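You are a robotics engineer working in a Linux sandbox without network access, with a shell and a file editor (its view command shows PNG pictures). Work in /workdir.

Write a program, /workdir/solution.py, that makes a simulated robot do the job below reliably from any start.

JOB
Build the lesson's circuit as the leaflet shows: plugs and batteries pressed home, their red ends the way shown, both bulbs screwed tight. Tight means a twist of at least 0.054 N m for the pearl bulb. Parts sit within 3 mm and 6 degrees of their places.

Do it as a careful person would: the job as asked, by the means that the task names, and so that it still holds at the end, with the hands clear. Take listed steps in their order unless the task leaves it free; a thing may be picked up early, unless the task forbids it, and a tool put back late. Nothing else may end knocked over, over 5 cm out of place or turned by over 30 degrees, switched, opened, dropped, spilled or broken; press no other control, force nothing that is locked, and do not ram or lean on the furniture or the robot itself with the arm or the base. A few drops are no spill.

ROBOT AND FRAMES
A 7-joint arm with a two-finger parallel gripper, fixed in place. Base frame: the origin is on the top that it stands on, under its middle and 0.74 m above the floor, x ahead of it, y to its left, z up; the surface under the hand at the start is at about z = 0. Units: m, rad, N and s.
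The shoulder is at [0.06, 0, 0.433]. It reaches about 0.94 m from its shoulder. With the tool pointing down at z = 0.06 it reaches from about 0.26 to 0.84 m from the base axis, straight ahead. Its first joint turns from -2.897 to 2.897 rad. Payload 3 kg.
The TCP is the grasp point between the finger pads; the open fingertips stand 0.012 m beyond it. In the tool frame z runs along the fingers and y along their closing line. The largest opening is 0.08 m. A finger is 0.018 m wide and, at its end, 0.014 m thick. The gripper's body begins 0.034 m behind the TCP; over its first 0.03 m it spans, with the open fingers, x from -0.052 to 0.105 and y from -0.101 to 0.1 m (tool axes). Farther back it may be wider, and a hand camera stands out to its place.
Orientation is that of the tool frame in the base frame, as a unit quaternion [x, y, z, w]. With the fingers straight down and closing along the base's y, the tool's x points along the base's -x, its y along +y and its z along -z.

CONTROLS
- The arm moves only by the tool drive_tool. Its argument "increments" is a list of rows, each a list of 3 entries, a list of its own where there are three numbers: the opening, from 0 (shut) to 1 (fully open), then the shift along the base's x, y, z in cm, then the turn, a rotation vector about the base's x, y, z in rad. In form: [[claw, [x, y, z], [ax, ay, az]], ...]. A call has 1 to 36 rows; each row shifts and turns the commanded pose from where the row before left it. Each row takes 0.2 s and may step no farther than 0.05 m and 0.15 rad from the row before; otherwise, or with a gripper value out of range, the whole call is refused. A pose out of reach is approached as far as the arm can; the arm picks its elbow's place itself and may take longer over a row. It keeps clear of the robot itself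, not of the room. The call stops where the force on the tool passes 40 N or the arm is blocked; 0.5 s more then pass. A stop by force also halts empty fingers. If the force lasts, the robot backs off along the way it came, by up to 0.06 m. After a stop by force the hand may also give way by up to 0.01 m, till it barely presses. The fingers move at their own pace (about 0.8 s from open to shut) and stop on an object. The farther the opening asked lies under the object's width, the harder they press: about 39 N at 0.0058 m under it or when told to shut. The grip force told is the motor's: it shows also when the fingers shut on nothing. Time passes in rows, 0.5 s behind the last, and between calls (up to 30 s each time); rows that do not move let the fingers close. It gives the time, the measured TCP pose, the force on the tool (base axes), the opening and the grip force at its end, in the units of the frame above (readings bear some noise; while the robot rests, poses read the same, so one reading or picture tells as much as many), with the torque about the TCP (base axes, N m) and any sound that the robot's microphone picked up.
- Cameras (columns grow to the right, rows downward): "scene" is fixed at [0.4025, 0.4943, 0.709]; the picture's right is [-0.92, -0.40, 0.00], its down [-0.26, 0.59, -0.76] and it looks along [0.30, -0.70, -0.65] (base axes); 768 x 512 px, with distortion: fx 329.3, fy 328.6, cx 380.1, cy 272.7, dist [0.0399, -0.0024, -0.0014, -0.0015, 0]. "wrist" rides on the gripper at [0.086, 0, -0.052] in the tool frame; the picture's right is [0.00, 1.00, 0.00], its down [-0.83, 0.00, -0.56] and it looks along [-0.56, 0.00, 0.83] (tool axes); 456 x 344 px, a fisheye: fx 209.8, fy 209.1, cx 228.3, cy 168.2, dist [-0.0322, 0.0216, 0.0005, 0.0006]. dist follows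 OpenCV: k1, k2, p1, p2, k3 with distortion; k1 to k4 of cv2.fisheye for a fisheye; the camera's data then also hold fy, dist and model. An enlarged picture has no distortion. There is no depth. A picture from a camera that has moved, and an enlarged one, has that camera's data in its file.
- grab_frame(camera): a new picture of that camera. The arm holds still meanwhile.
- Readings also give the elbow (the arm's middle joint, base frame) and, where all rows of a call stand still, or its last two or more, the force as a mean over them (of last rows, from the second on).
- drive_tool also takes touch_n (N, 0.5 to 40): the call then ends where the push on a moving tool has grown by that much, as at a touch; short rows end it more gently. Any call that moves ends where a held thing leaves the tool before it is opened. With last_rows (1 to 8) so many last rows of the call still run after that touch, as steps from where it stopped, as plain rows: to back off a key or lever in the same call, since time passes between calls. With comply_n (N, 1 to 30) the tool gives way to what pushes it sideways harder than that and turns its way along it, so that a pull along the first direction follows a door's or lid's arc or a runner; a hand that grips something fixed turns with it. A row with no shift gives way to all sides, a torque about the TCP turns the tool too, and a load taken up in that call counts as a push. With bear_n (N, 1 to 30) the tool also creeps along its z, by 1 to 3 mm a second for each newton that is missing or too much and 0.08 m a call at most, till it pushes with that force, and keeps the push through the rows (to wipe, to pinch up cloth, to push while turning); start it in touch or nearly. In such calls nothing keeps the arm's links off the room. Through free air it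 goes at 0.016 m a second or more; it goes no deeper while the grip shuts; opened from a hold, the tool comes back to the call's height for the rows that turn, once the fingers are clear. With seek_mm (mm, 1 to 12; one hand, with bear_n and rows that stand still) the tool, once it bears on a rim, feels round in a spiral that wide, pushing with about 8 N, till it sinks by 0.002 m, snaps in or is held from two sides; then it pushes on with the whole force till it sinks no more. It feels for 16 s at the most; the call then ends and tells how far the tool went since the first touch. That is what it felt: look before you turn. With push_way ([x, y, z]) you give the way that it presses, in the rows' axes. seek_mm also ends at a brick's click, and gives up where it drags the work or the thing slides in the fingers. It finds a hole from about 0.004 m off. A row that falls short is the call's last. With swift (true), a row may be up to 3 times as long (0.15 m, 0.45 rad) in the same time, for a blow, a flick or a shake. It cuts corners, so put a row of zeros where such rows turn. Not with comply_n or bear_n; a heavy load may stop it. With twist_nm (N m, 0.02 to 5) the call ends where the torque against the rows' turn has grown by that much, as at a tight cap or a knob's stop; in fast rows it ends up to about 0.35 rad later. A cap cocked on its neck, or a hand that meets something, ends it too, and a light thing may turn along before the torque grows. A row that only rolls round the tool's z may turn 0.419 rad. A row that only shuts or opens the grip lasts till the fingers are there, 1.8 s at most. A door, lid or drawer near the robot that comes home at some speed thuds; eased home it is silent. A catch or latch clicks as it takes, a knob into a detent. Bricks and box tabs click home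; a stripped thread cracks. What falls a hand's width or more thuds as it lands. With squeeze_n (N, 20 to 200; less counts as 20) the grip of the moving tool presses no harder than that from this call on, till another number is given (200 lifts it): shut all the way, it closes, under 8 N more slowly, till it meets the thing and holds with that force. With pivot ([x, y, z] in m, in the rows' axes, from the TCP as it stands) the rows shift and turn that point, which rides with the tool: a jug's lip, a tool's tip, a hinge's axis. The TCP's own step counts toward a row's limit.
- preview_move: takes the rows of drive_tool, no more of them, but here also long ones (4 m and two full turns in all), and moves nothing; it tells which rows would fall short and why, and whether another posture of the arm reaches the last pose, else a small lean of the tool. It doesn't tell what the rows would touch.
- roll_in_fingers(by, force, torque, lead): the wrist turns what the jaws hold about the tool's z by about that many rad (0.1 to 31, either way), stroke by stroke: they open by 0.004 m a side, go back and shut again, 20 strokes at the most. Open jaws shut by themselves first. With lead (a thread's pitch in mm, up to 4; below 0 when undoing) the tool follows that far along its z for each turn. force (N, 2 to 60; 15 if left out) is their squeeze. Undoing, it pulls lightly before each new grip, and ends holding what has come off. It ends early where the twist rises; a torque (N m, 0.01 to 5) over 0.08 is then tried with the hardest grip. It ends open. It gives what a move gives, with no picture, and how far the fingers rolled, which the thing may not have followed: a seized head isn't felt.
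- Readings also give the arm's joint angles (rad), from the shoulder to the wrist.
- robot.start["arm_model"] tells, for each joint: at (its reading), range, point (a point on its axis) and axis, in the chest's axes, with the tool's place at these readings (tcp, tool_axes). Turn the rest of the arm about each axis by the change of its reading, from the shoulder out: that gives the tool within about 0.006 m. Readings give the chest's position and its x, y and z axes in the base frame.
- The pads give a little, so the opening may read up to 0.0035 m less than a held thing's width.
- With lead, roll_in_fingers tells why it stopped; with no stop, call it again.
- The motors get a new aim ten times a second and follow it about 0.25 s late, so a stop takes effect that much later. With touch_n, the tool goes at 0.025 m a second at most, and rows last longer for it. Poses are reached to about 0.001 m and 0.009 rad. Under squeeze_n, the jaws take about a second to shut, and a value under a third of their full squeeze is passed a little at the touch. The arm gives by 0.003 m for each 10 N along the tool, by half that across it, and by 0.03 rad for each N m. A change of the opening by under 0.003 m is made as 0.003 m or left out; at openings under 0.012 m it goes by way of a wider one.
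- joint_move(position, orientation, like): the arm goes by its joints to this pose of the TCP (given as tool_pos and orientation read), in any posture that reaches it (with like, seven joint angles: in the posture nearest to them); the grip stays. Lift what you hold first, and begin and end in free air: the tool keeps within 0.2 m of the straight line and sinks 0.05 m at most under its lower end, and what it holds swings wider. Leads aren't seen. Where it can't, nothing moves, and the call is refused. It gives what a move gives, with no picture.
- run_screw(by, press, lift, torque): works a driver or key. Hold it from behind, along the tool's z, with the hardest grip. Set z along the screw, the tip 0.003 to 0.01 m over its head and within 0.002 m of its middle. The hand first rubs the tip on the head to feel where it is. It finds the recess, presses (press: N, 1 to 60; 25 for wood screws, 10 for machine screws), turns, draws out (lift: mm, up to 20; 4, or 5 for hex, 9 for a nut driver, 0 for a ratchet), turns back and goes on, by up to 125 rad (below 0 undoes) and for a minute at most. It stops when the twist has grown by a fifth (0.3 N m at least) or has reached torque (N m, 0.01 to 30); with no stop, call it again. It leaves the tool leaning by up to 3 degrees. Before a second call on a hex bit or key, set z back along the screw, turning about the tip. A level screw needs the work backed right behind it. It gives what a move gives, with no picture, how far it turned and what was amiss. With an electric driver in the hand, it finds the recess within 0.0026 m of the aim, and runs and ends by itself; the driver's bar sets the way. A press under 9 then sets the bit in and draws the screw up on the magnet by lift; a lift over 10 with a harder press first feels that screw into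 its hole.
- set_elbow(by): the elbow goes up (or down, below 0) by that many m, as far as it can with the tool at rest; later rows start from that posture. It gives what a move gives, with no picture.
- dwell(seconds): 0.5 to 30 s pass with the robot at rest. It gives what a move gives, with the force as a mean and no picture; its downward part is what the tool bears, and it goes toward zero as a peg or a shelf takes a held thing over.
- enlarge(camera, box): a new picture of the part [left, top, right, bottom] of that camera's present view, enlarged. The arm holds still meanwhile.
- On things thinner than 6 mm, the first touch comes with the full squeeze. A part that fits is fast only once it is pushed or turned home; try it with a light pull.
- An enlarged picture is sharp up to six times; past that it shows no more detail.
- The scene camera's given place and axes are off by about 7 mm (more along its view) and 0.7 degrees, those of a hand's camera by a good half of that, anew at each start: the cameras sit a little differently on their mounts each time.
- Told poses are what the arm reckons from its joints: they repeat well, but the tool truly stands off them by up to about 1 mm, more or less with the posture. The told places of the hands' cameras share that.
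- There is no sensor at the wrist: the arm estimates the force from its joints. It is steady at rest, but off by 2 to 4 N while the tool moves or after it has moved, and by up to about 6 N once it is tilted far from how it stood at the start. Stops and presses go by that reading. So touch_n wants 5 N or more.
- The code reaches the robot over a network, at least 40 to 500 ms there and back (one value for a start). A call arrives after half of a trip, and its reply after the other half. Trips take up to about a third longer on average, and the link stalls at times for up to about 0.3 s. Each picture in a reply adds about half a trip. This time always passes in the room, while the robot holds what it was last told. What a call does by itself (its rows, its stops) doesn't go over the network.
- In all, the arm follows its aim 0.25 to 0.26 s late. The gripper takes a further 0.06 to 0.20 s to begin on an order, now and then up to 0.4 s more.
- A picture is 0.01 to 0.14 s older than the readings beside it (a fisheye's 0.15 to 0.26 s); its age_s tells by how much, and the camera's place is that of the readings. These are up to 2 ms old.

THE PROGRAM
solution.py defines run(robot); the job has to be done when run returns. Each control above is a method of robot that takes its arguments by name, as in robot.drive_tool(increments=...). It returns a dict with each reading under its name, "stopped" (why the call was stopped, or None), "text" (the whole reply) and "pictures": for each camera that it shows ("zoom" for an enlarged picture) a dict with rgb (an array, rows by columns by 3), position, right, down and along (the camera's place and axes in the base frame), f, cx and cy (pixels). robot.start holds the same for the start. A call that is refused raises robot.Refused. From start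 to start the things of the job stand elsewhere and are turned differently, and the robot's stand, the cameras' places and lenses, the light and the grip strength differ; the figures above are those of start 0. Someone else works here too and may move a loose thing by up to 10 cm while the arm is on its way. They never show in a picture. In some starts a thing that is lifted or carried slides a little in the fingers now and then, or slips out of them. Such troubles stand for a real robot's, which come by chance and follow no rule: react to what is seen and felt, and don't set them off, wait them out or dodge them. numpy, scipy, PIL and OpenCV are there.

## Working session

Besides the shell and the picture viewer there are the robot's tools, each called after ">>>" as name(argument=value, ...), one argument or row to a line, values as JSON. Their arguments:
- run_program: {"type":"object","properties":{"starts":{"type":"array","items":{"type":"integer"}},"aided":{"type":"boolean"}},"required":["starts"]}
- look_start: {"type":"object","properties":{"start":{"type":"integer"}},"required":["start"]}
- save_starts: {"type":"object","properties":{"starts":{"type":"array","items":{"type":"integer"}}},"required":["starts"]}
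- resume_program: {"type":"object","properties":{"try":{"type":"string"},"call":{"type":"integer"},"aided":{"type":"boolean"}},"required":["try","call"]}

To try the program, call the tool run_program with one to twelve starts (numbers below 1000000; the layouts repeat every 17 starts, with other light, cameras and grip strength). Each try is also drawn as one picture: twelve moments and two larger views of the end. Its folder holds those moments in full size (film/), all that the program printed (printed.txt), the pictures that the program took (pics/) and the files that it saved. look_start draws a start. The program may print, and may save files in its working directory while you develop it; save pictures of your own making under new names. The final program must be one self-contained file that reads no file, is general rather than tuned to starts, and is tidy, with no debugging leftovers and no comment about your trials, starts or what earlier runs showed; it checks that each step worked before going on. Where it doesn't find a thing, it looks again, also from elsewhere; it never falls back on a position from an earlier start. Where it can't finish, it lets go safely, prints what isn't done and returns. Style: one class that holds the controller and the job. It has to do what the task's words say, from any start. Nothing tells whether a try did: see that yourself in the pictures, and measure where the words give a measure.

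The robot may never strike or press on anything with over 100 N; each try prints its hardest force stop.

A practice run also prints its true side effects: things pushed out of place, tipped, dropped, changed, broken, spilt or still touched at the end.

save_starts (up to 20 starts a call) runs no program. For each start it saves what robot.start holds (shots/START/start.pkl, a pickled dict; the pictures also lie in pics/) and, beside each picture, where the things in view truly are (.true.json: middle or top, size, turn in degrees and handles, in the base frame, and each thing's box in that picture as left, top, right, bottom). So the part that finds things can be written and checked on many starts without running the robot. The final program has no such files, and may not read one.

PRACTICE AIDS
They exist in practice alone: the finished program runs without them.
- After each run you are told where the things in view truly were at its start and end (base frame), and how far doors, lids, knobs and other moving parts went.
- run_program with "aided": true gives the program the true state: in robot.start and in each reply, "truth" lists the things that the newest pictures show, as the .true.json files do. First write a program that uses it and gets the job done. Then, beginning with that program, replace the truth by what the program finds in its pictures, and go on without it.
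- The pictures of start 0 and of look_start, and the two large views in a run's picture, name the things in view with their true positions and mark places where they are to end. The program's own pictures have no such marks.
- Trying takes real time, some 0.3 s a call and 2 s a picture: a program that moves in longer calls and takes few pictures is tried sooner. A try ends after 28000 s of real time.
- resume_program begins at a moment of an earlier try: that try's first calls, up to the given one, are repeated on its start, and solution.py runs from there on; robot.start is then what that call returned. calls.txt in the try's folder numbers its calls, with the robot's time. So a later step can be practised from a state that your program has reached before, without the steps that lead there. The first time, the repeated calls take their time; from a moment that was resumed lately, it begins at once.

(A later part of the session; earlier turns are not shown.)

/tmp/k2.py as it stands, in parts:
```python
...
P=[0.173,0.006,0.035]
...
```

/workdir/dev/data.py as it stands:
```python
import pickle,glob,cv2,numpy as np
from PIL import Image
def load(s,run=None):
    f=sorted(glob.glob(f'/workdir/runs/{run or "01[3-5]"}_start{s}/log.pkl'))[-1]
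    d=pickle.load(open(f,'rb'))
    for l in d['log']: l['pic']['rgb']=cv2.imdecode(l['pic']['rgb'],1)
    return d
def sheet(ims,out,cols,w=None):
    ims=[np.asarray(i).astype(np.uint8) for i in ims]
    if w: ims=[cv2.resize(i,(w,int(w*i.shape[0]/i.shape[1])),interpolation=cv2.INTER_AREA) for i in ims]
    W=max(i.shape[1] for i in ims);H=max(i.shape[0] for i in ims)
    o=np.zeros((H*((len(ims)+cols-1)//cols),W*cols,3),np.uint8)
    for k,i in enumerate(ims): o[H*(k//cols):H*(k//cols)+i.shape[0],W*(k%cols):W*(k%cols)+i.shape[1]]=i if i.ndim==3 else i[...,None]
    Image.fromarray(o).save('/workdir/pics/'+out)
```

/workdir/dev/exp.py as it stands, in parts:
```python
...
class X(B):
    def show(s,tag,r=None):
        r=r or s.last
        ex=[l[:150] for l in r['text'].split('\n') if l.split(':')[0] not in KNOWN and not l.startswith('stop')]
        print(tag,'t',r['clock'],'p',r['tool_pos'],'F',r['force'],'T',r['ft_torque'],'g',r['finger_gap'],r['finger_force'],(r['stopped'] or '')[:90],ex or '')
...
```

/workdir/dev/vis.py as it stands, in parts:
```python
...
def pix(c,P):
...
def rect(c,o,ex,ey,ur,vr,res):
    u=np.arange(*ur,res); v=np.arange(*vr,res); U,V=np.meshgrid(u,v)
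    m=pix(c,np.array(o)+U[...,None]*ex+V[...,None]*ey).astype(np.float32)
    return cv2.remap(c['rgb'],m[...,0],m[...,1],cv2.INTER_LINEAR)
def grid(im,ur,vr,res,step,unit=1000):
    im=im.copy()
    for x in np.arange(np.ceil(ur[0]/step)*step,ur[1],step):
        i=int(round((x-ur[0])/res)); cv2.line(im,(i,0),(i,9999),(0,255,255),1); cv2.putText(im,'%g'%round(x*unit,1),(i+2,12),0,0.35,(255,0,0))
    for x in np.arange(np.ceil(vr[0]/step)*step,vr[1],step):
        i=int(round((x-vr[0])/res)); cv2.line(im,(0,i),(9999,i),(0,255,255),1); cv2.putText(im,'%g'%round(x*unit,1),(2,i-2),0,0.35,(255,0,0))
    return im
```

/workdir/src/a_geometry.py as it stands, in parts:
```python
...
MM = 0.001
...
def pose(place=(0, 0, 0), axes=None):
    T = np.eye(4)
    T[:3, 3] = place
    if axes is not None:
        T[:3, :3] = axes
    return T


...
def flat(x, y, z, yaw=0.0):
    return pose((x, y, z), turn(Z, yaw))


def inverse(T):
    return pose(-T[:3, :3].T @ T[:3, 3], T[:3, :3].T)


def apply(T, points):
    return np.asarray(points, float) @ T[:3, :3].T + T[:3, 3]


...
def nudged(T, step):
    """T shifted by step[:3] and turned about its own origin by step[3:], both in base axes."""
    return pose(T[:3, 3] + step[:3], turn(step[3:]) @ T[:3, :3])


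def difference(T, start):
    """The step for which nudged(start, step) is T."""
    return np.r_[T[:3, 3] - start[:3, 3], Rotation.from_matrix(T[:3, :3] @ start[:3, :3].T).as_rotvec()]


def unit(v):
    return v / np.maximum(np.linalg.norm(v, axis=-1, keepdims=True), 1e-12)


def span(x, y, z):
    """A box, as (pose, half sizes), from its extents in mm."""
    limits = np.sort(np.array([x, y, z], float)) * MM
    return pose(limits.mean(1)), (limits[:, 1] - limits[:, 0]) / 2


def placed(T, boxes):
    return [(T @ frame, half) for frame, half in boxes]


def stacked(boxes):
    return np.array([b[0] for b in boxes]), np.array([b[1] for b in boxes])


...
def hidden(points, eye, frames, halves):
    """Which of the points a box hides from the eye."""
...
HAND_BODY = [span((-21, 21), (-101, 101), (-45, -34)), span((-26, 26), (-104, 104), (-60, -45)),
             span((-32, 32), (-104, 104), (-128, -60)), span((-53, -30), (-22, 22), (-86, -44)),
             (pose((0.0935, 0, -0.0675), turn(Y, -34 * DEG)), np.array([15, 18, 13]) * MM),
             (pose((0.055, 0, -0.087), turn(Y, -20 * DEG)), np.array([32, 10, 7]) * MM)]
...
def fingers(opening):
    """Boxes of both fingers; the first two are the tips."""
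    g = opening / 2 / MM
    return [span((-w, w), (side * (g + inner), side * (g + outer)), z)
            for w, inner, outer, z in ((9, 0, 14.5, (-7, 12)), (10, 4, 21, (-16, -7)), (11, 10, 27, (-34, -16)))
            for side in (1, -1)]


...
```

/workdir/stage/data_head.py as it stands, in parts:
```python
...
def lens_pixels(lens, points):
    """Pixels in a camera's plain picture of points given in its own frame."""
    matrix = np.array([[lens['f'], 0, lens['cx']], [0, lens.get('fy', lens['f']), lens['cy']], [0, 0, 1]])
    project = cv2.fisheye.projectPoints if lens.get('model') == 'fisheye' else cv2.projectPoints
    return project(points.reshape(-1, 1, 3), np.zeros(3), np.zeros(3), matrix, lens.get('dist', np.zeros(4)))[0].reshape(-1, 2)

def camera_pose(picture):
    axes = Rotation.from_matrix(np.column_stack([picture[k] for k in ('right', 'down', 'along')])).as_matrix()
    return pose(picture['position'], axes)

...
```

View /workdir/pics/a.png

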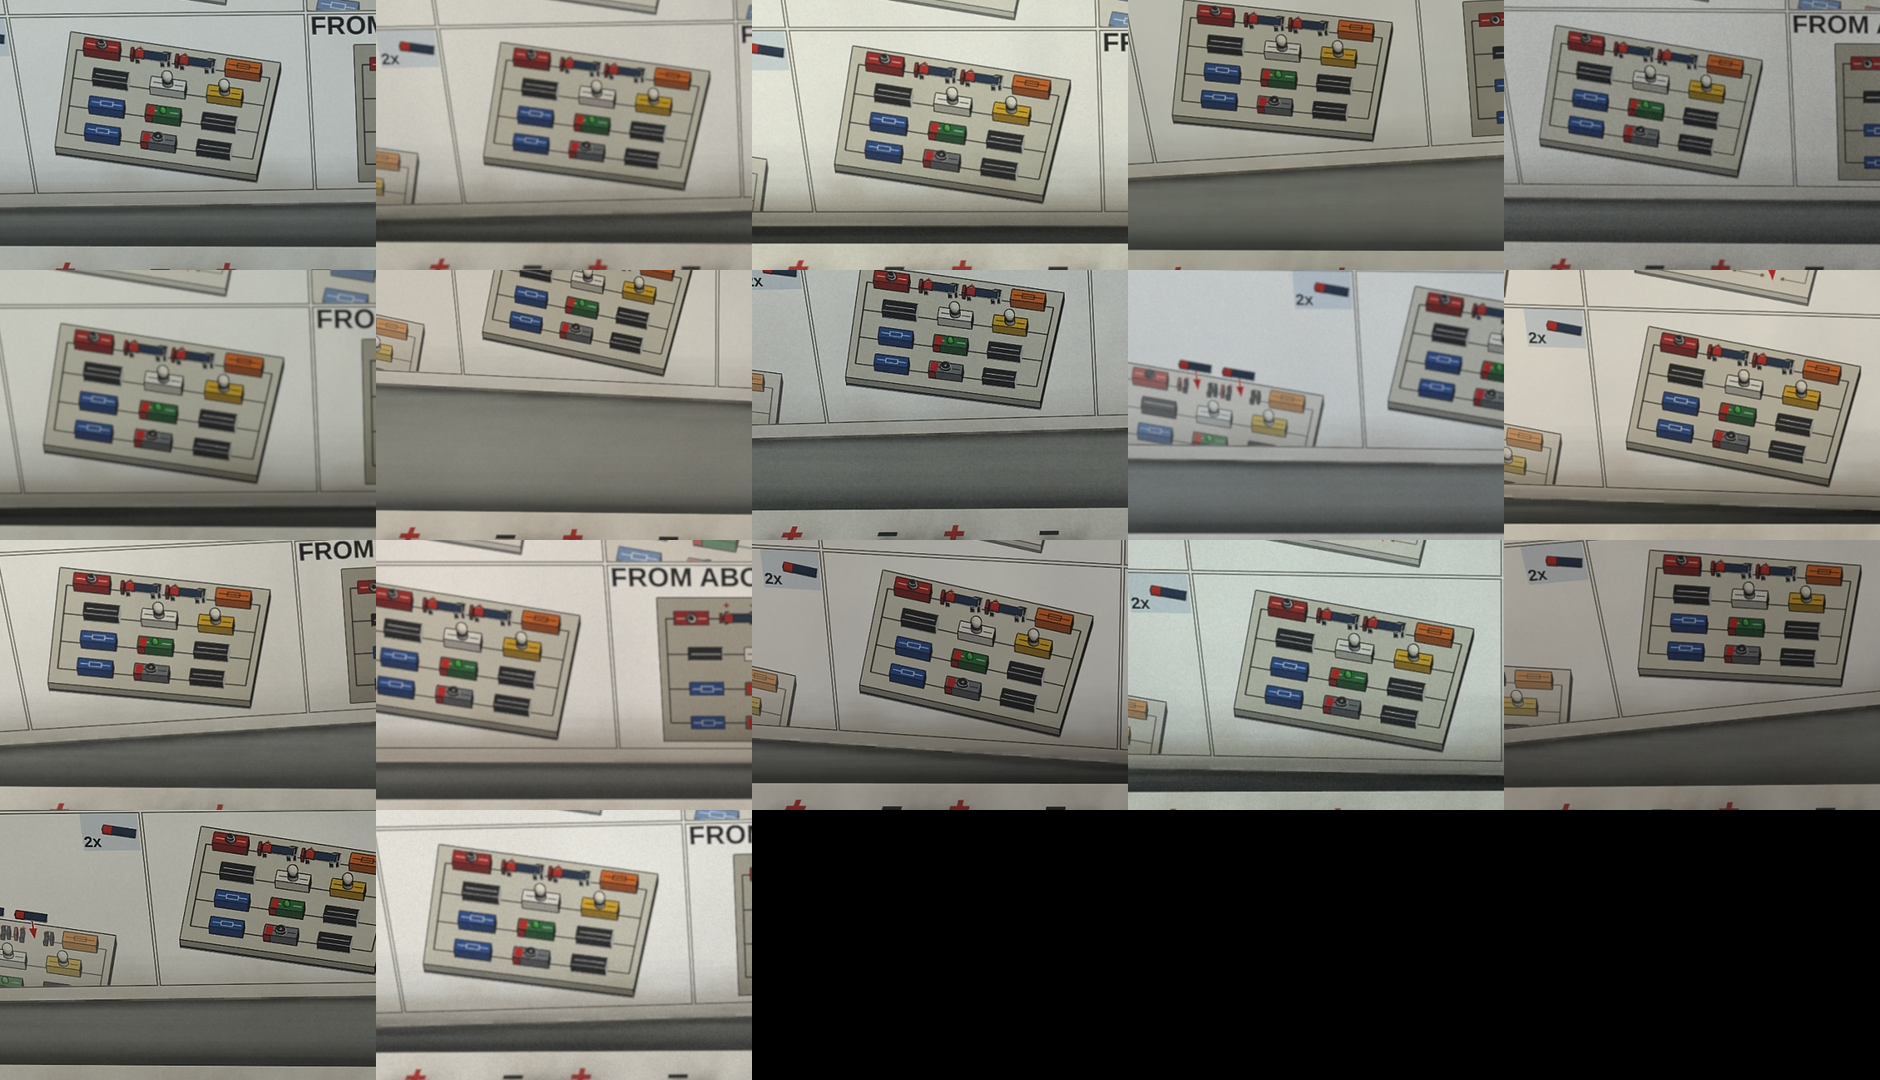

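```bash
cd /workdir/dev && python3 - <<E
from data import *
from vis import rect,grid
# pixel convention: same pose, two zooms
R=[]
for s in (0,2,6,9,12,14):
    d=load(s); L=d['log']
    z=[i for i,l in enumerate(L) if l['tag']=='zone'][0]
    a=L[z]['pic']
    for k in (3,4):
        b=L[z+k]['pic']
        u=np.arange(456.)
        U,V=np.meshgrid((u-b['cx'])/b['f']*a['f']+a['cx'],(u-b['cy'])/b['f']*a['f']+a['cy'])
        w=cv2.remap(a['rgb'],U.astype('f'),V.astype('f'),cv2.INTER_CUBIC)
        m=((U>2)&(U<453)&(V>2)&(V<453)).astype(np.uint8)
        W=np.eye(2,3,dtype='f')
        _,W=cv2.findTransformECC(b['rgb'].mean(2).astype('f'),w.mean(2).astype('f'),W,cv2.MOTION_TRANSLATION,(3,100,1e-6),m,5)
        print(s,round(b['f']/a['f'],2),W[:,2].round(2),'gain',(b['rgb'][m>0].mean(0)/w[m>0].mean(0)).round(3))
d=load(0);P=d['panel'];c=[l for l in d['log'] if l['tag']=='panel'][0]['pic']
im=rect(c,P[:3,3]+[0,0,.026],P[:3,0],-P[:3,1],(-.18,.18),(-.14,.14),.0003)
Image.fromarray(grid(im,(-.18,.18),(-.14,.14),.0003,.02)).save('../pics/a.png')
E
```

```text
0 1.36 [-0.11 -0.14] gain [1.121 1.121 1.123]
0 2.09 [-0.34 -0.42] gain [1.126 1.127 1.128]
2 1.34 [-0.04 -0.16] gain [0.989 0.989 0.989]
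2 2.02 [-0.36 -0.31] gain [0.927 0.927 0.923]
6 1.28 [-0.15 -0.08] gain [1.012 1.012 1.012]
6 2.14 [-0.41 -0.4 ] gain [0.978 0.978 0.977]
9 1.28 [-0.17 -0.15] gain [0.859 0.858 0.855]
9 2.16 [-0.4  -0.43] gain [1.019 1.02  1.02 ]
12 1.38 [-0.27 -0.16] gain [1.121 1.122 1.124]
12 2.03 [-0.46 -0.42] gain [1.137 1.139 1.141]
14 1.4 [-0.06 -0.16] gain [0.987 0.987 0.987]
14 2.07 [-0.13 -0.28] gain [1.033 1.033 1.034]
```

View /workdir/pics/a.png

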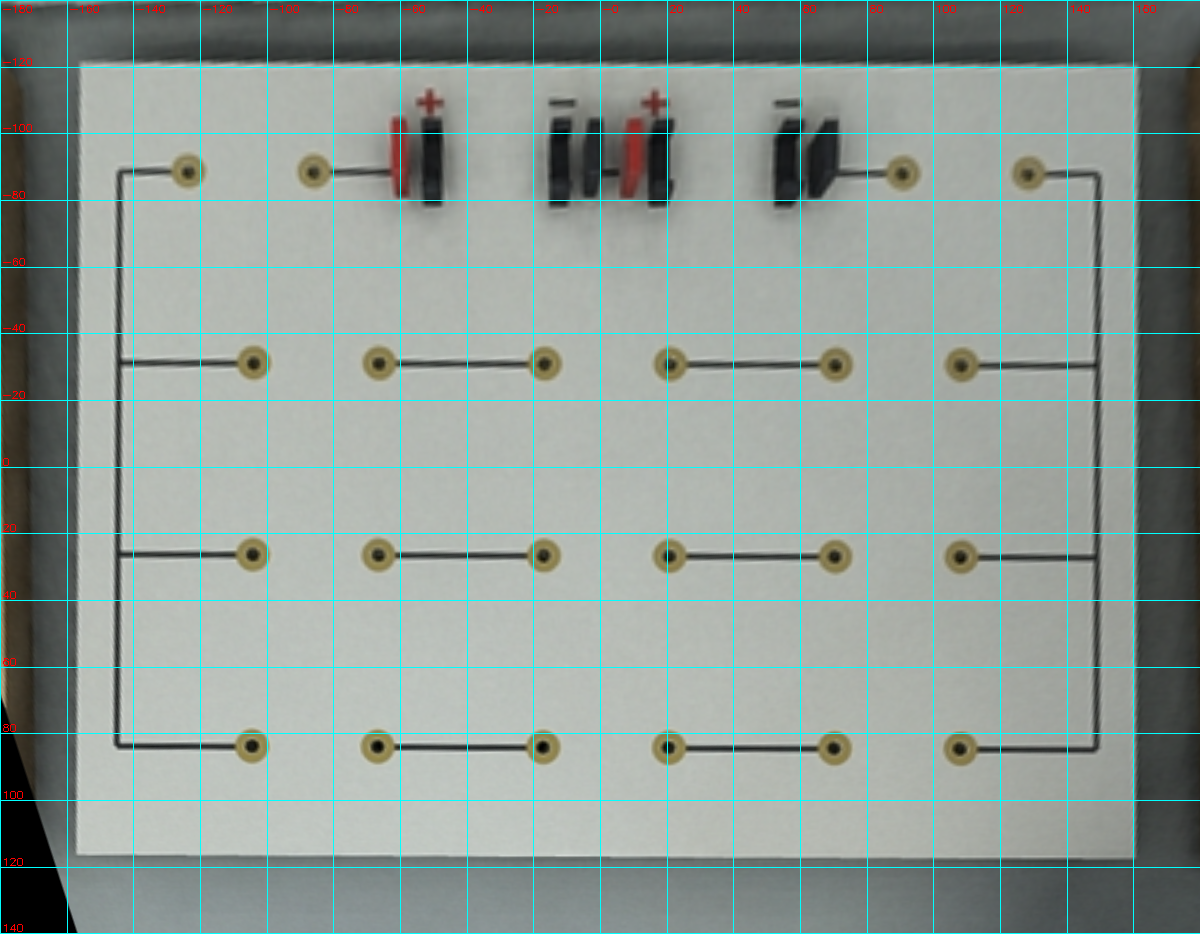

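```bash
cd /workdir/dev && python3 - <<E
from data import *
from vis import rect,pix
from collections import defaultdict
S=defaultdict(list)
for s in range(17):
    d=load(s);P=d['panel']
    c=[l for l in d['log'] if l['tag']=='panel'][0]['pic']
    im=rect(c,P[:3,3]+[0,0,.026],P[:3,0],-P[:3,1],(-.14,.14),(-.06,.1),.001)
    w=np.median(im.reshape(-1,3),0); g=w.mean()/w
    print(s,w,end=' | ')
    for l in d['log']:
        if l['tag']!='part': continue
        t=l['thing'];c=l['pic'];im=c['rgb']*g/255
        a=np.radians(t['yaw']);x=np.array([np.cos(a),np.sin(a),0])
        C=np.array(t['centre'])
        pts=[C] if 'bulb' in t['name'] else [C+x*.013,C-x*.013]
        for k,p in enumerate(pts):
            u=pix(c,p).astype(int)
            S[t['name']+(str(k) if t['name']=='battery' else '')].append(np.median(im[u[1]-8:u[1]+8,u[0]-8:u[0]+8].reshape(-1,3),0))
        S['wood' if C[2]>.02 else 'table'].append(np.median(im.reshape(-1,3),0))
print()
import matplotlib; matplotlib.use('Agg'); import matplotlib.pyplot as plt
f,ax=plt.subplots(1,2,figsize=(18,8))
for n,v in S.items():
    v=np.array(v);t=v.sum(1,keepdims=True)+.12;ch=(v+.04)/t
    print(n,np.median(v,0).round(2),'level',np.percentile(np.log(t),[3,50,97]).round(2),'chroma',np.median(ch,0).round(3),(np.percentile(ch,90,0)-np.percentile(ch,10,0)).round(3))
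    ax[0].scatter(ch[:,0]-ch[:,2],ch[:,1],c=np.clip(v,0,1),s=14); ax[1].scatter(ch[:,0]-ch[:,2],np.log(t[:,0]),c=np.clip(v,0,1),s=14)
plt.tight_layout();plt.savefig('../pics/a.png',dpi=80)
E
```

```text
0 [179. 183. 177.] | 1 [168. 164. 152.] | 2 [232. 232. 214.] | 3 [146. 145. 134.] | 4 [164. 164. 158.] | 5 [154. 153. 143.] | 6 [197. 190. 175.] | 7 [166. 168. 160.] | 8 [176. 179. 177.] | 9 [174. 168. 154.] | 10 [160. 156. 145.] | 11 [198. 191. 179.] | 12 [144. 141. 133.] | 13 [189. 196. 185.] | 14 [171. 164. 153.] | 15 [156. 153. 142.] | 16 [196. 192. 183.] | Traceback (most recent call last):
  File "<stdin>", line 22, in <module>
ModuleNotFoundError: No module named 'matplotlib'
```

View /workdir/pics/a.png

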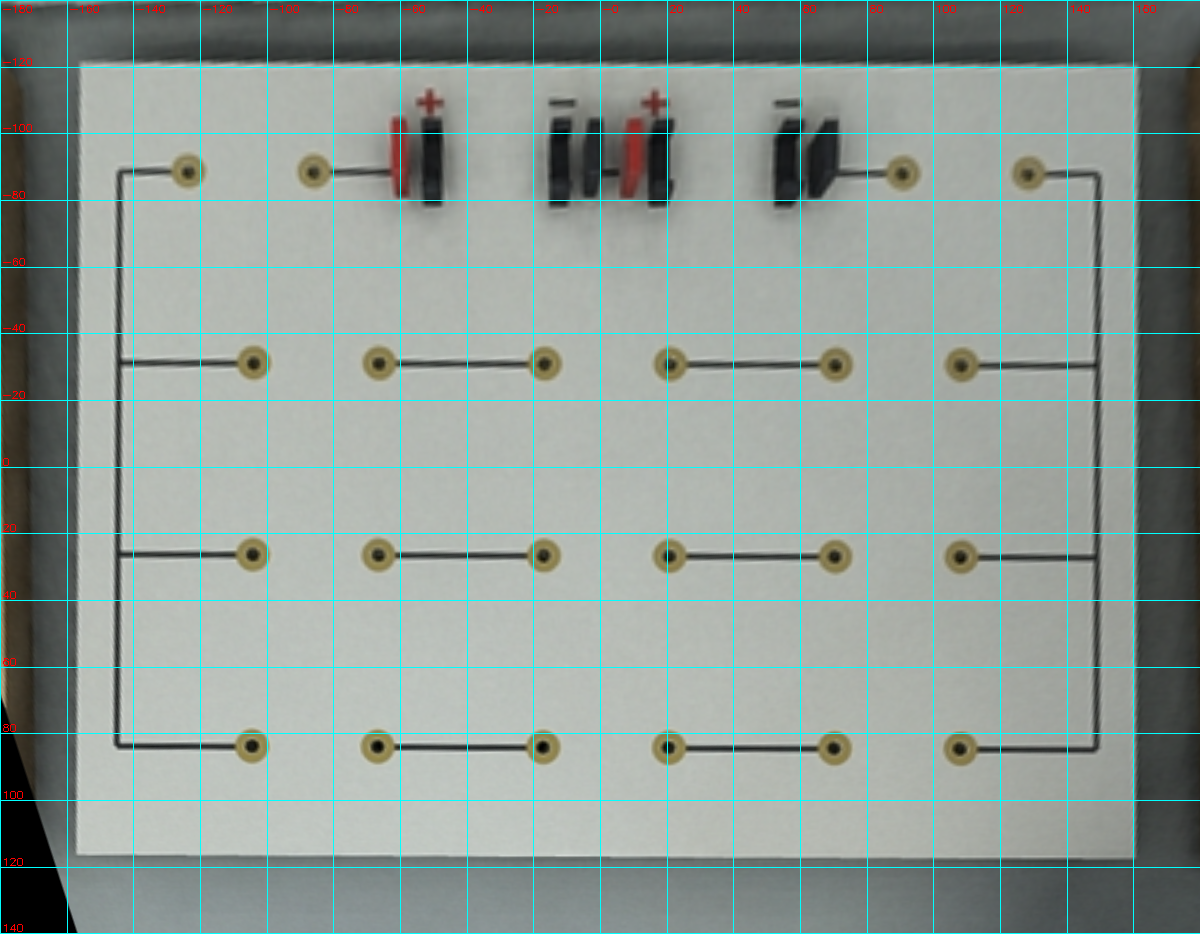

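```bash
cd /workdir/dev && python3 - <<E
from data import *
from vis import rect,pix
from collections import defaultdict
S=defaultdict(list)
for s in range(17):
    d=load(s);P=d['panel']
    c=[l for l in d['log'] if l['tag']=='panel'][0]['pic']
    im=rect(c,P[:3,3]+[0,0,.026],P[:3,0],-P[:3,1],(-.14,.14),(-.06,.1),.001)
    w=np.median(im.reshape(-1,3),0); g=.7/w
    for l in d['log']:
        if l['tag']!='part': continue
        t=l['thing'];c=l['pic'];im=c['rgb']*g
        a=np.radians(t['yaw']);x=np.array([np.cos(a),np.sin(a),0])
        C=np.array(t['centre'])
        pts=[C] if 'bulb' in t['name'] else [C+x*.014,C-x*.014]
        for k,p in enumerate(pts):
            u=pix(c,p).astype(int)
            S[t['name']+(str(k) if t['name']=='battery' else '')].append(np.median(im[u[1]-8:u[1]+8,u[0]-8:u[0]+8].reshape(-1,3),0))
        S['wood' if C[2]>.02 else 'table'].append(np.median(im.reshape(-1,3),0))
o=np.full((640,1500,3),255,np.uint8)
for n,v in S.items():
    v=np.array(v);t=v.sum(1,keepdims=True)+.12;ch=(v+.04)/t
    print(n,np.median(v,0).round(2),'level',np.percentile(np.log(t),[3,50,97]).round(2),'r-b,g',np.percentile(ch[:,0]-ch[:,2],[10,50,90]).round(2),np.percentile(ch[:,1],[10,50,90]).round(2))
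    for c,h,tt in zip(v,ch,t[:,0]):
        col=tuple(int(x) for x in np.clip(c*255,0,255))
        cv2.circle(o,(int(320+600*(h[0]-h[2])),int(320-1200*(h[1]-.333))),3,col,-1)
        cv2.circle(o,(int(1070+600*(h[0]-h[2])),int(320-250*np.log(tt))),3,col,-1)
Image.fromarray(o).save('../pics/a.png')
E
```

```text
resistor plug [0.19 0.33 0.63] level [-0.24  0.24  0.65] r-b,g [-0.36 -0.32 -0.2 ] [0.29 0.29 0.3 ]
table [0.47 0.48 0.47] level [0.16 0.44 0.72] r-b,g [-0.02  0.    0.05] [0.33 0.34 0.34]
link plug [0.18 0.18 0.2 ] level [-0.79 -0.39  0.2 ] r-b,g [-0.04 -0.03 -0.01] [0.32 0.33 0.33]
wood [0.5  0.42 0.33] level [-0.02  0.33  0.61] r-b,g [0.09 0.13 0.15] [0.33 0.34 0.34]
fuse plug [0.75 0.4  0.15] level [-0.48  0.36  0.56] r-b,g [0.24 0.39 0.45] [0.3  0.31 0.32]
push switch plug [0.6  0.19 0.2 ] level [-0.6   0.08  0.63] r-b,g [0.11 0.34 0.42] [0.2  0.23 0.29]
diode plug [0.2  0.43 0.27] level [-0.63  0.02  0.57] r-b,g [-0.08 -0.06  0.08] [0.32 0.45 0.48]
white lamp plug [0.6  0.61 0.63] level [0.18 0.67 0.95] r-b,g [-0.02 -0.02 -0.01] [0.33 0.33 0.33]
buzzer plug [0.33 0.34 0.37] level [-0.7   0.14  0.53] r-b,g [-0.05 -0.04  0.39] [0.2  0.33 0.33]
yellow lamp plug [0.46 0.37 0.13] level [-0.37  0.09  0.56] r-b,g [0.06 0.32 0.37] [0.33 0.38 0.39]
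battery0 [0.15 0.2  0.28] level [-0.65 -0.3  -0.07] r-b,g [-0.2  -0.17 -0.12] [0.32 0.32 0.32]
battery1 [0.52 0.17 0.16] level [-0.51 -0.06  0.19] r-b,g [-0.13  0.37  0.42] [0.21 0.22 0.31]
pearl bulb [0.59 0.59 0.6 ] level [0.14 0.64 1.01] r-b,g [-0.01 -0.01  0.01] [0.33 0.33 0.33]
```

View /workdir/pics/a.png

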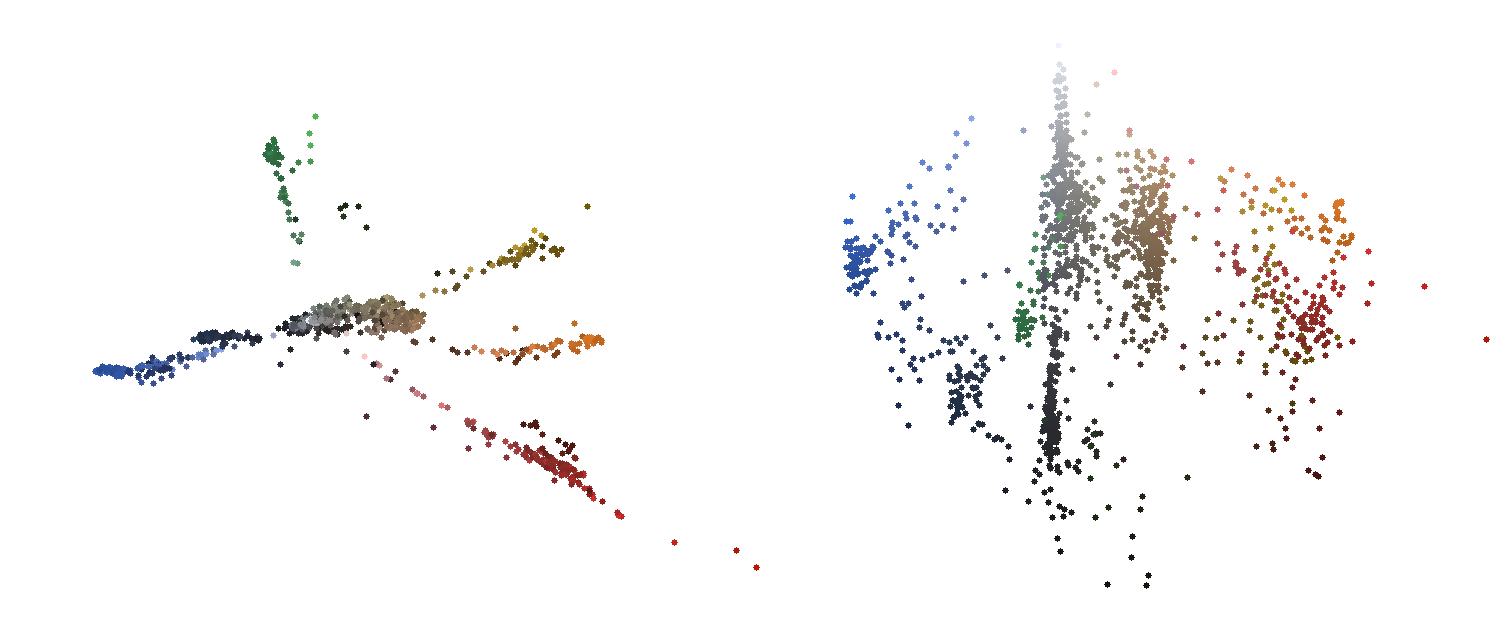

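```bash
cd /workdir && cat > src/b_models.py <<'E'
# ---------------------------------------------------------------- what the things look like (sizes in mm)

# A paint: its place in the chroma plane, how far it may fade or deepen, and its range of log brightness.
PAINTS = {name: np.array(values, np.float32) for name, values in dict(
    blue=(-0.33, -0.072, 0.45, 1.2, -0.5, 1.0), navy=(-0.18, -0.025, 0.5, 1.15, -1.0, 0.05),
    green=(-0.06, 0.24, 0.35, 1.3, -0.8, 1.0), yellow=(0.34, 0.1, 0.55, 1.25, -0.6, 1.0),
    orange=(0.44, -0.04, 0.58, 1.25, -0.5, 1.0), red=(0.38, -0.2, 0.35, 1.8, -0.8, 1.0),
    wood=(0.15, 0.005, 0.65, 1.6, -0.6, 1.0), brass=(0.2, 0.07, 0.4, 1.6, -0.3, 1.0),
    black=(-0.03, -0.01, -1.5, 1.2, -2.2, -0.15), grey=(-0.04, -0.005, -0.5, 1.2, -0.35, 0.55),
    white=(-0.02, 0.0, -1.5, 1.2, 0.3, 1.3), steel=(-0.03, 0.0, -2.0, 2.0, -0.4, 1.3),
    hole=(0.1, 0.0, 0.0, 2.0, -2.2, -0.3)).items()}


def block(paint, half, bevel, middle=(0, 0, 0)):
    """A convex solid: a box with rounded edges."""
    corner = unit(np.array([c for c in itertools.product(range(4), repeat=3) if sum(c) == 3], float))
    signs = np.array(list(itertools.product((-1, 1), repeat=3)))
    points = (signs[:, None] * (np.subtract(half, bevel) + bevel * corner)).reshape(-1, 3) + middle
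    core = (pose(np.multiply(middle, MM)), (np.array(half) - 0.4 * bevel - 0.1) * MM)
    return SimpleNamespace(points=points * MM, paint=PAINTS[paint], core=core)


def lathe(paint, profile, frame=np.eye(4)):
    """A convex solid turned about z from (radius, height) pairs."""
    angles = np.linspace(0, 2 * np.pi, 20, endpoint=False)
    points = np.array([(r * np.cos(a), r * np.sin(a), z) for r, z in profile for a in angles]) * MM
    radius = max(r for r, _ in profile)
    heights = [z for r, z in profile if r > 0.7 * radius]
    side = (-0.62 * radius, 0.62 * radius)
    core = placed(frame, [span(side, side, (min(heights) + 0.2, max(heights) - 0.2))])[0]
    return SimpleNamespace(points=apply(frame, points), paint=PAINTS[paint], core=core)


def along(ring, spacing):
    """Evenly spaced points on a closed polygon, and the polygon's direction at each."""
    sides = np.roll(ring, -1, 0) - ring
    ends = np.cumsum(np.linalg.norm(sides[:, :2], axis=1))
    count = max(4, int(ends[-1] / spacing))
    places = (np.arange(count) + 0.5) * ends[-1] / count
    k = np.searchsorted(ends, places)
    share = (ends[k] - places) / np.linalg.norm(sides[k, :2], axis=1)
    return ring[k] + (1 - share[:, None]) * sides[k], sides[k]


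def mark(paint, corners, height, spacing=2.0, frame=np.eye(4)):
    """The border of a flat printed shape, as rows of point, direction, facing and paint."""
    points, ways = along(np.c_[corners, np.full(len(corners), height)], spacing)
    rest = np.tile(np.r_[frame[:3, 2], PAINTS[paint]], (len(points), 1))
    return np.c_[apply(frame, points * MM), unit(ways) @ frame[:3, :3].T, rest]


def oblong(x, y):
    (left, right), (low, high) = sorted(x), sorted(y)
    return np.array([(left, low), (right, low), (right, high), (left, high)], float)


def disc(x, y, radius):
    angles = np.linspace(0, 2 * np.pi, 48, endpoint=False)
    return np.c_[x + radius * np.cos(angles), y + radius * np.sin(angles)]


def shape(solids, marks=(), spacing=2 * MM):
    return SimpleNamespace(solids=solids, marks=np.vstack([np.zeros((0, 15)), *marks]), spacing=spacing,
                           cores=[solid.core for solid in solids])


PANEL_TOP, RACK_TOP = 26 * MM, 22 * MM
PIN_OFFSET = 19
ROWS, COLUMNS = (87, 29, -29, -87), (-87.5, 0, 87.5)
SOCKETS = [(-108, ROWS[0]), (108, ROWS[0])] + [(x, y) for y in ROWS[1:] for x in COLUMNS]
RINGS = np.array([(x + side * PIN_OFFSET, y) for x, y in SOCKETS for side in (-1, 1)])


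def panel_shape():
    marks = [mark('brass', disc(x, y, 5.0), 26, 2.0) for x, y in RINGS]
    marks += [mark('hole', disc(x, y, 2.1), 26, 2.0) for x, y in RINGS]
    return shape([block('white', (160, 120, 13), 0.5, (0, 0, 13))], marks, 12 * MM)


PANEL = panel_shape()
E
cat > src/c_vision.py <<'E'
# ---------------------------------------------------------------- pictures

def lens_pixels(lens, points):
    """Pixels in a camera's plain picture of points given in its own frame."""
    matrix = np.array([[lens['f'], 0, lens['cx']], [0, lens.get('fy', lens['f']), lens['cy']], [0, 0, 1]])
    bend = cv2.fisheye.projectPoints if lens.get('model') == 'fisheye' else cv2.projectPoints
    pixels = bend(points.reshape(-1, 1, 3), np.zeros(3), np.zeros(3), matrix, lens.get('dist', np.zeros(4)))[0]
    return pixels.reshape(-1, 2)


def camera_pose(picture):
    axes = np.column_stack([picture[name] for name in ('right', 'down', 'along')])
    return pose(picture['position'], Rotation.from_matrix(axes).as_matrix())


def as_view(picture, gain, fix, blinds):
    """An enlarged picture, with its colours balanced and its camera's place corrected."""
    image = cv2.GaussianBlur(picture['rgb'].astype(np.float32) * np.float32(gain), (0, 0), 0.7)
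    return SimpleNamespace(image=image, eye=camera_pose(picture) @ fix, focal=picture['f'], blinds=blinds,
                           centre=np.array([picture['cx'], picture['cy']]) - 0.5)


def project(view, points):
    local = (points - view.eye[:3, 3]) @ view.eye[:3, :3]
    return local[..., :2] / np.maximum(local[..., 2:], MM) * view.focal + view.centre


def on_level(view, pixels, height):
    """The points of the given height that the pixels show."""
    pixels = np.asarray(pixels, float)
    rays = np.concatenate([(pixels - view.centre) / view.focal, np.ones_like(pixels[..., :1])], -1) @ view.eye[:3, :3].T
    return view.eye[:3, 3] + rays * (height - view.eye[2, 3]) / np.minimum(rays[..., 2:], -0.05)


def inside(view, pixels, margin=3):
    return ((pixels > margin) & (pixels < np.array(view.image.shape[1::-1]) - 1 - margin)).all(-1)


def sample(image, pixels):
    return cv2.remap(image, pixels.astype(np.float32), None, cv2.INTER_LINEAR, borderMode=cv2.BORDER_REPLICATE)


def from_above(view, frame, reach, height, cell=MM):
    """The level of the given height as seen in the view: its colours, its points, and which of them are in view."""
    x, y = np.meshgrid(np.arange(-reach[0], reach[0], cell), np.arange(-reach[1], reach[1], cell))
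    points = apply(frame, np.dstack([x, y, 0 * x]))
    points[..., 2] = height
    pixels = project(view, points)
    return sample(view.image, pixels), points, inside(view, pixels)


def tints(colours):
    red, green, blue = colours[..., 0], colours[..., 1], colours[..., 2]
    total = red + green + blue + 0.12
    return (red - blue) / total, (2 * green - red - blue) / (1.73 * total), np.log(total)


def likeness(tint, paint):
    """From 0 to 1: how well the tints go with the paint."""
    (a, b, level), (u, v, pale, deep, dark, bright) = tint, np.moveaxis(paint, -1, 0)
    share = np.clip((a * u + b * v) / (u * u + v * v), pale, deep)
    off = ((a - share * u) ** 2 + (b - share * v) ** 2) / 0.03 ** 2 + ((level - np.clip(level, dark, bright)) / 0.2) ** 2
    return 1 / (1 + off * off / 4)


def blobs(mask, smallest, largest):
    """The pixels, as column and row, of each connected patch whose area lies within the limits."""
    count, labels, stats, _ = cv2.connectedComponentsWithStats(mask.astype(np.uint8))
    return [np.argwhere(labels == k)[:, ::-1] for k in range(1, count) if smallest <= stats[k, 4] <= largest]


# ---------------------------------------------------------------- fitting shapes to pictures

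def outline(model, T, eye, blinds=()):
    """Points on the edges of the model that the eye sees, their outward normals and the paints within them."""
    own = apply(inverse(T), eye)
    ahead = unit(-own)
    right = unit(np.cross(ahead, np.eye(3)[np.argmin(np.abs(ahead))]))
    basis = np.array([right, np.cross(ahead, right)])
    rows = [model.marks[np.einsum('ni,ni->n', unit(own - model.marks[:, :3]), model.marks[:, 6:9]) > 0.2]]
    for solid in model.solids:
        rays = solid.points - own
        seen = rays @ basis.T * np.linalg.norm(own) / np.maximum(rays @ ahead, MM)[:, None]
        hull = cv2.convexHull(seen.astype(np.float32) * 1000, clockwise=True, returnPoints=False)[:, 0]
        points, ways = along(np.c_[seen, solid.points][hull], model.spacing)
        rows.append(np.c_[points[:, 2:], ways[:, 2:], np.zeros((len(ways), 3)), np.tile(solid.paint, (len(ways), 1))])
    rows = np.vstack(rows)
    points = apply(T, rows[:, :3])
    normals = unit(np.cross(points - eye, rows[:, 3:6] @ T[:3, :3].T))
    clear = ~hidden(points, eye, *stacked(placed(T, model.cores) + list(blinds)))
    return points[clear], normals[clear], rows[clear, 9:].astype(np.float32)


def find_edges(view, model, T, reach, blinds):
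    """For each point of the model's outline, the offset to the likeliest edge in the view and its quality."""
    points, normals, paints = outline(model, T, view.eye[:3, 3], view.blinds + blinds)
    shown = inside(view, project(view, points))
    points, normals, paints = points[shown], normals[shown], paints[shown]
    if not len(points):
        return points, normals, np.zeros(0), np.zeros(0), np.zeros(0)
    pixel = (points - view.eye[:3, 3]) @ view.eye[:3, 2] / view.focal
    step = np.maximum(0.8 * pixel, reach / 10)
    count = int(2 * reach / step.min()) + 5
    offsets = step[:, None] * np.arange(-count, count + 1)
    colours = sample(view.image, project(view, points[:, None] + offsets[..., None] * normals[:, None]))
    like = likeness(tints(colours), paints[:, None])
    slope = np.linalg.norm(colours[:, 2:] - colours[:, :-2], axis=-1) / (colours.mean((1, 2)) + 0.2)[:, None]
    before, here, after = slope[:, 1:-3], slope[:, 2:-2], slope[:, 3:-1]
    offsets = offsets[:, 3:-3] + step[:, None] * np.clip((after - before) / (4 * here - 2 * after - 2 * before + 1e-6), -1, 1)
    within, beyond = np.maximum(like[:, :-6], like[:, 1:-5]), np.minimum(like[:, 6:], like[:, 5:-1])
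    quality = (here >= np.maximum(before, after)) * here ** 2 / (here ** 2 + 0.06 ** 2) * (0.3 + 0.7 * within)
    merit = quality * (1.4 - beyond) * here ** 0.3 * np.exp(-0.5 * (offsets / np.maximum(reach, step[:, None])) ** 2)
    best = np.arange(len(points)), merit.argmax(1)
    return points, normals, offsets[best], quality[best], pixel


def fit(model, T, views, reaches, slack, axes=np.eye(3), blinds=(), expected=None, calibrate=False):
    """Moves the pose till the model's edges lie on the views' edges.

    The slack gives the spread, along and about the axes, round the expected pose. With calibrate, a common
    error of the views' cameras is found and taken out as well. Returns the pose and each edge point's support.
    """
    expected = T if expected is None else expected
    prior = np.zeros((12, 12))
    prior[:6, :6] = np.kron(np.eye(2), axes.T) / np.asarray(slack)[:, None]
    prior[6:, 6:] = np.diag(1 / np.repeat([0.01, 0.02], 3))
    size = 12 if calibrate else 6
    for reach in reaches:
        rows, offsets, qualities, spreads = [], [], [], []
        for view in views:
            points, normals, offset, quality, pixel = find_edges(view, model, T, reach, list(blinds))
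            R = view.eye[:3, :3]
            rows.append(np.c_[normals, np.cross(points - T[:3, 3], normals), -normals @ R,
                              np.cross(normals, points - view.eye[:3, 3]) @ R])
            offsets.append(offset)
            qualities.append(quality)
            spreads.append(0.2 * MM + 0.6 * pixel)
        rows, offsets, qualities, spreads = map(np.concatenate, (rows, offsets, qualities, spreads))
        pull = prior @ np.r_[difference(expected, T), np.zeros(6)]
        step = np.zeros(12)
        for width in (1.0, 0.6, 0.3):
            scale = np.maximum(spreads, width * reach)
            weights = np.sqrt(qualities) / (1 + ((offsets - rows @ step) / scale) ** 2) / (2 * scale)
            step[:size] = np.linalg.lstsq(np.vstack([rows * weights[:, None], prior])[:, :size],
                                          np.r_[offsets * weights, pull], rcond=None)[0]
        T = nudged(T, step[:6])
        if calibrate:
            for view in views:
                view.eye = view.eye @ nudged(np.eye(4), step[6:])
    return T, qualities * np.exp(-0.5 * ((offsets - rows @ step) / (1.5 * spreads)) ** 2)


def spot_panel(view):
    """The panel's rough pose from the pattern of its brass rings, or None."""
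    middle = on_level(view, np.array(view.image.shape[1::-1]) / 2, PANEL_TOP)
    colours, points, shown = from_above(view, pose(middle), (0.35, 0.35), PANEL_TOP)
    blueness = np.log(colours[..., 2] + 0.05) - np.log(colours[..., :2].mean(-1) + 0.05)
    brass = cv2.GaussianBlur(blueness, (0, 0), 7) - cv2.GaussianBlur(blueness, (0, 0), 2.5)
    spots = points[shown & (brass > 0.05) & (brass == ndimage.maximum_filter(brass, 25))]
    spots = spots[:, 0] + 1j * spots[:, 1]
    rings = (RINGS[:, 0] + 1j * RINGS[:, 1]) * MM
    best = (0, None, None)
    for first, second in itertools.permutations(spots, 2):
        if abs(abs(second - first) - 2 * PIN_OFFSET * MM) < 3 * MM:
            trials = first + (second - first) / abs(second - first) * (rings - rings[::2, None])
            misses = np.abs(trials[..., None] - spots)
            votes = np.exp(-(misses.min(2) / 0.008) ** 2).sum(1)
            if votes.max() > best[0]:
                best = (votes.max(), misses[votes.argmax()].min(1) < 0.01, spots[misses[votes.argmax()].argmin(1)])
    votes, good, found = best
    if votes < 15:
        return None
    yaw = np.angle(np.vdot(rings[good] - rings[good].mean(), found[good] - found[good].mean()))
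    place = found[good].mean() - rings[good].mean() * np.exp(1j * yaw)
    return flat(place.real, place.imag, 0, yaw)
E
cat > dev/lib.py <<'E'
from data import *
import time
exec(''.join(open('/workdir/src/'+f).read()+'\n' for f in ('a_geometry.py','b_models.py','c_vision.py')))
np.set_printoptions(precision=2,suppress=True,linewidth=170)
def V(l,gain=1/255,fix=np.eye(4)): return as_view(l['pic'],gain,fix,placed(l['tool'],HAND_BODY+fingers(l['gap'])))
def tags(d,t): return [l for l in d['log'] if l['tag']==t]
def draw(view,model,T,blinds=(),k=2,im=None):
    if im is None: im=cv2.resize(np.clip(view.image*255,0,255).astype(np.uint8),None,fx=k,fy=k,interpolation=cv2.INTER_CUBIC)
    p,n,_=outline(model,T,view.eye[:3,3],view.blinds+list(blinds))
    for a,b in zip((project(view,p)+.5)*k-.5,(project(view,p+n*.0007)+.5)*k-.5):
        if np.abs(a).max()<5000: cv2.line(im,tuple((a*16).astype(int)),tuple((b*16).astype(int)),(0,255,255),1,cv2.LINE_AA,4)
    return im
E
cd dev && cat > t1.py <<'E'
from lib import *
out={}
for s in range(17):
    d=load(s);P=d['panel'];t=time.time()
    F=[spot_panel(V(l)) for l in tags(d,'lookout')]
    e=[None if f is None else (difference(f,P)*1000)[[0,1,5]].round() for f in F]
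    T=[f for f in F if f is not None] or [P]
    c=V(tags(d,'panel')[0]); T=spot_panel(c)
    gain=.7/np.median(from_above(c,T,(.14,.06),PANEL_TOP)[0].reshape(-1,3),0)/255
    vs=[V(l,gain) for l in tags(d,'panel')]
    e0=vs[0].eye
    T,q=fit(PANEL,T,vs,np.array([6,5,4,3,2,1,.7,.5])*MM,[1,1,.0003,.001,.001,1],calibrate=True)
    fix=inverse(e0)@vs[0].eye
    print(s,e,'panel',difference(T,P)*1000,'fix',difference(fix,np.eye(4))*1000,q.mean().round(2),round(time.time()-t,1))
    out[s]=(gain,fix,T)
    if s==0: sheet([draw(v,PANEL,T) for v in vs[1:3]],'a.png',2)
pickle.dump(out,open('cal.pkl','wb'))
E
python3 t1.py
```

```text
0 [array([ 1., -3., -4.]), None] panel [-0.22 -1.25  0.23  0.19  0.35 -6.97] fix [ 0.08 -1.29 -2.84 -0.52  0.06  4.12] 0.86 0.5
1 [None, array([ 4.,  2., -5.])] panel [-0.26 -0.52  0.24  0.11  0.36 -1.82] fix [-1.8   0.16 -8.16  3.93  5.16 -1.99] 0.76 0.4
2 [None, array([-1.,  5., -3.])] panel [-0.6  -0.87 -0.05 -0.42  0.44 -3.97] fix [-3.73 -1.67  3.22  4.27 -0.8   0.55] 0.85 0.5
3 [None, array([-0.,  0., -3.])] panel [ 1.17 -0.69 -0.12  0.24 -0.48 -3.  ] fix [-2.08 -1.36  4.66 -0.83  1.07  1.08] 0.84 0.4
4 [array([ 5., -2., -5.]), array([ 3.,  5., -6.])] panel [-0.18  0.41  0.34  0.21  0.1  -2.85] fix [-1.48 -0.32 -5.6   3.34  1.55 -1.95] 0.81 0.5
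5 [array([-6., -0.,  2.]), None] panel [-1.27 -0.29  0.13 -0.12  0.6   7.17] fix [-1.31 -0.56  5.28 -3.64  7.14 -5.96] 0.76 0.4
6 [None, array([ 2.,  9., -7.])] panel [ 0.1   1.84 -0.02  1.31  0.02  0.12] fix [-4.56 -1.9   0.2   6.66  0.16 -8.06] 0.84 0.5
7 [None, array([ 4.,  8., 12.])] panel [ 0.41 -0.8   0.17 -0.32  0.34  6.7 ] fix [-3.51 -0.93 -3.32 11.88 -7.34  2.09] 0.87 0.4
8 [array([-6.,  6.,  0.]), array([-5., -0.,  4.])] panel [-0.39 -0.2  -0.01  0.13  0.49 -5.57] fix [-0.78  1.12  5.09 -5.73 -7.3   4.04] 0.77 0.4
9 [None, array([ 3., -1.,  1.])] panel [ 0.   -0.12  0.04 -0.2   0.07  5.16] fix [ 1.35  3.18 -5.73  4.64  0.66 -4.35] 0.85 0.4
10 [array([ 5., -1., -8.]), array([ 2.,  3., -8.])] panel [ 1.24 -0.4   0.19  0.76 -0.19 -3.62] fix [-1.04  1.99 -4.22  2.34  0.39 -5.68] 0.87 0.4
11 [None, array([-3., -7.,  1.])] panel [-1.18 -0.39  0.23  0.15  0.4  -1.27] fix [ 4.84  0.55  9.4  -0.37  0.24  2.26] 0.81 0.4
12 [None, array([2., 4., 1.])] panel [-0.82 -0.15  0.01 -0.21 -0.14  7.53] fix [-2.63 -2.65  2.33  5.1   3.27 -5.49] 0.87 0.4
13 [None, array([-1.,  2.,  9.])] panel [ 0.77  0.46  0.16 -0.14 -0.28  7.77] fix [ 1.75  0.73  3.34  2.24 -7.4  -2.73] 0.85 0.4
14 [array([ 1., -7.,  7.]), None] panel [-0.12  0.09  0.06  0.16  0.37  3.86] fix [ 0.63 -2.56  3.21  5.89 10.49  7.93] 0.86 0.4
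15 [array([-3.,  2., -6.]), array([-3.,  1., -5.])] panel [ 0.38  0.67  0.01  0.32 -0.19 -7.57] fix [ 1.85  1.34 -0.8  -6.05 -3.6  -0.24] 0.9 0.4
16 [None, array([1., 7., 6.])] panel [ 0.11 -0.98  0.03  0.52 -0.24  6.93] fix [-0.97 -3.32 -0.55  2.35 -9.13 -3.54] 0.8 0.4
```

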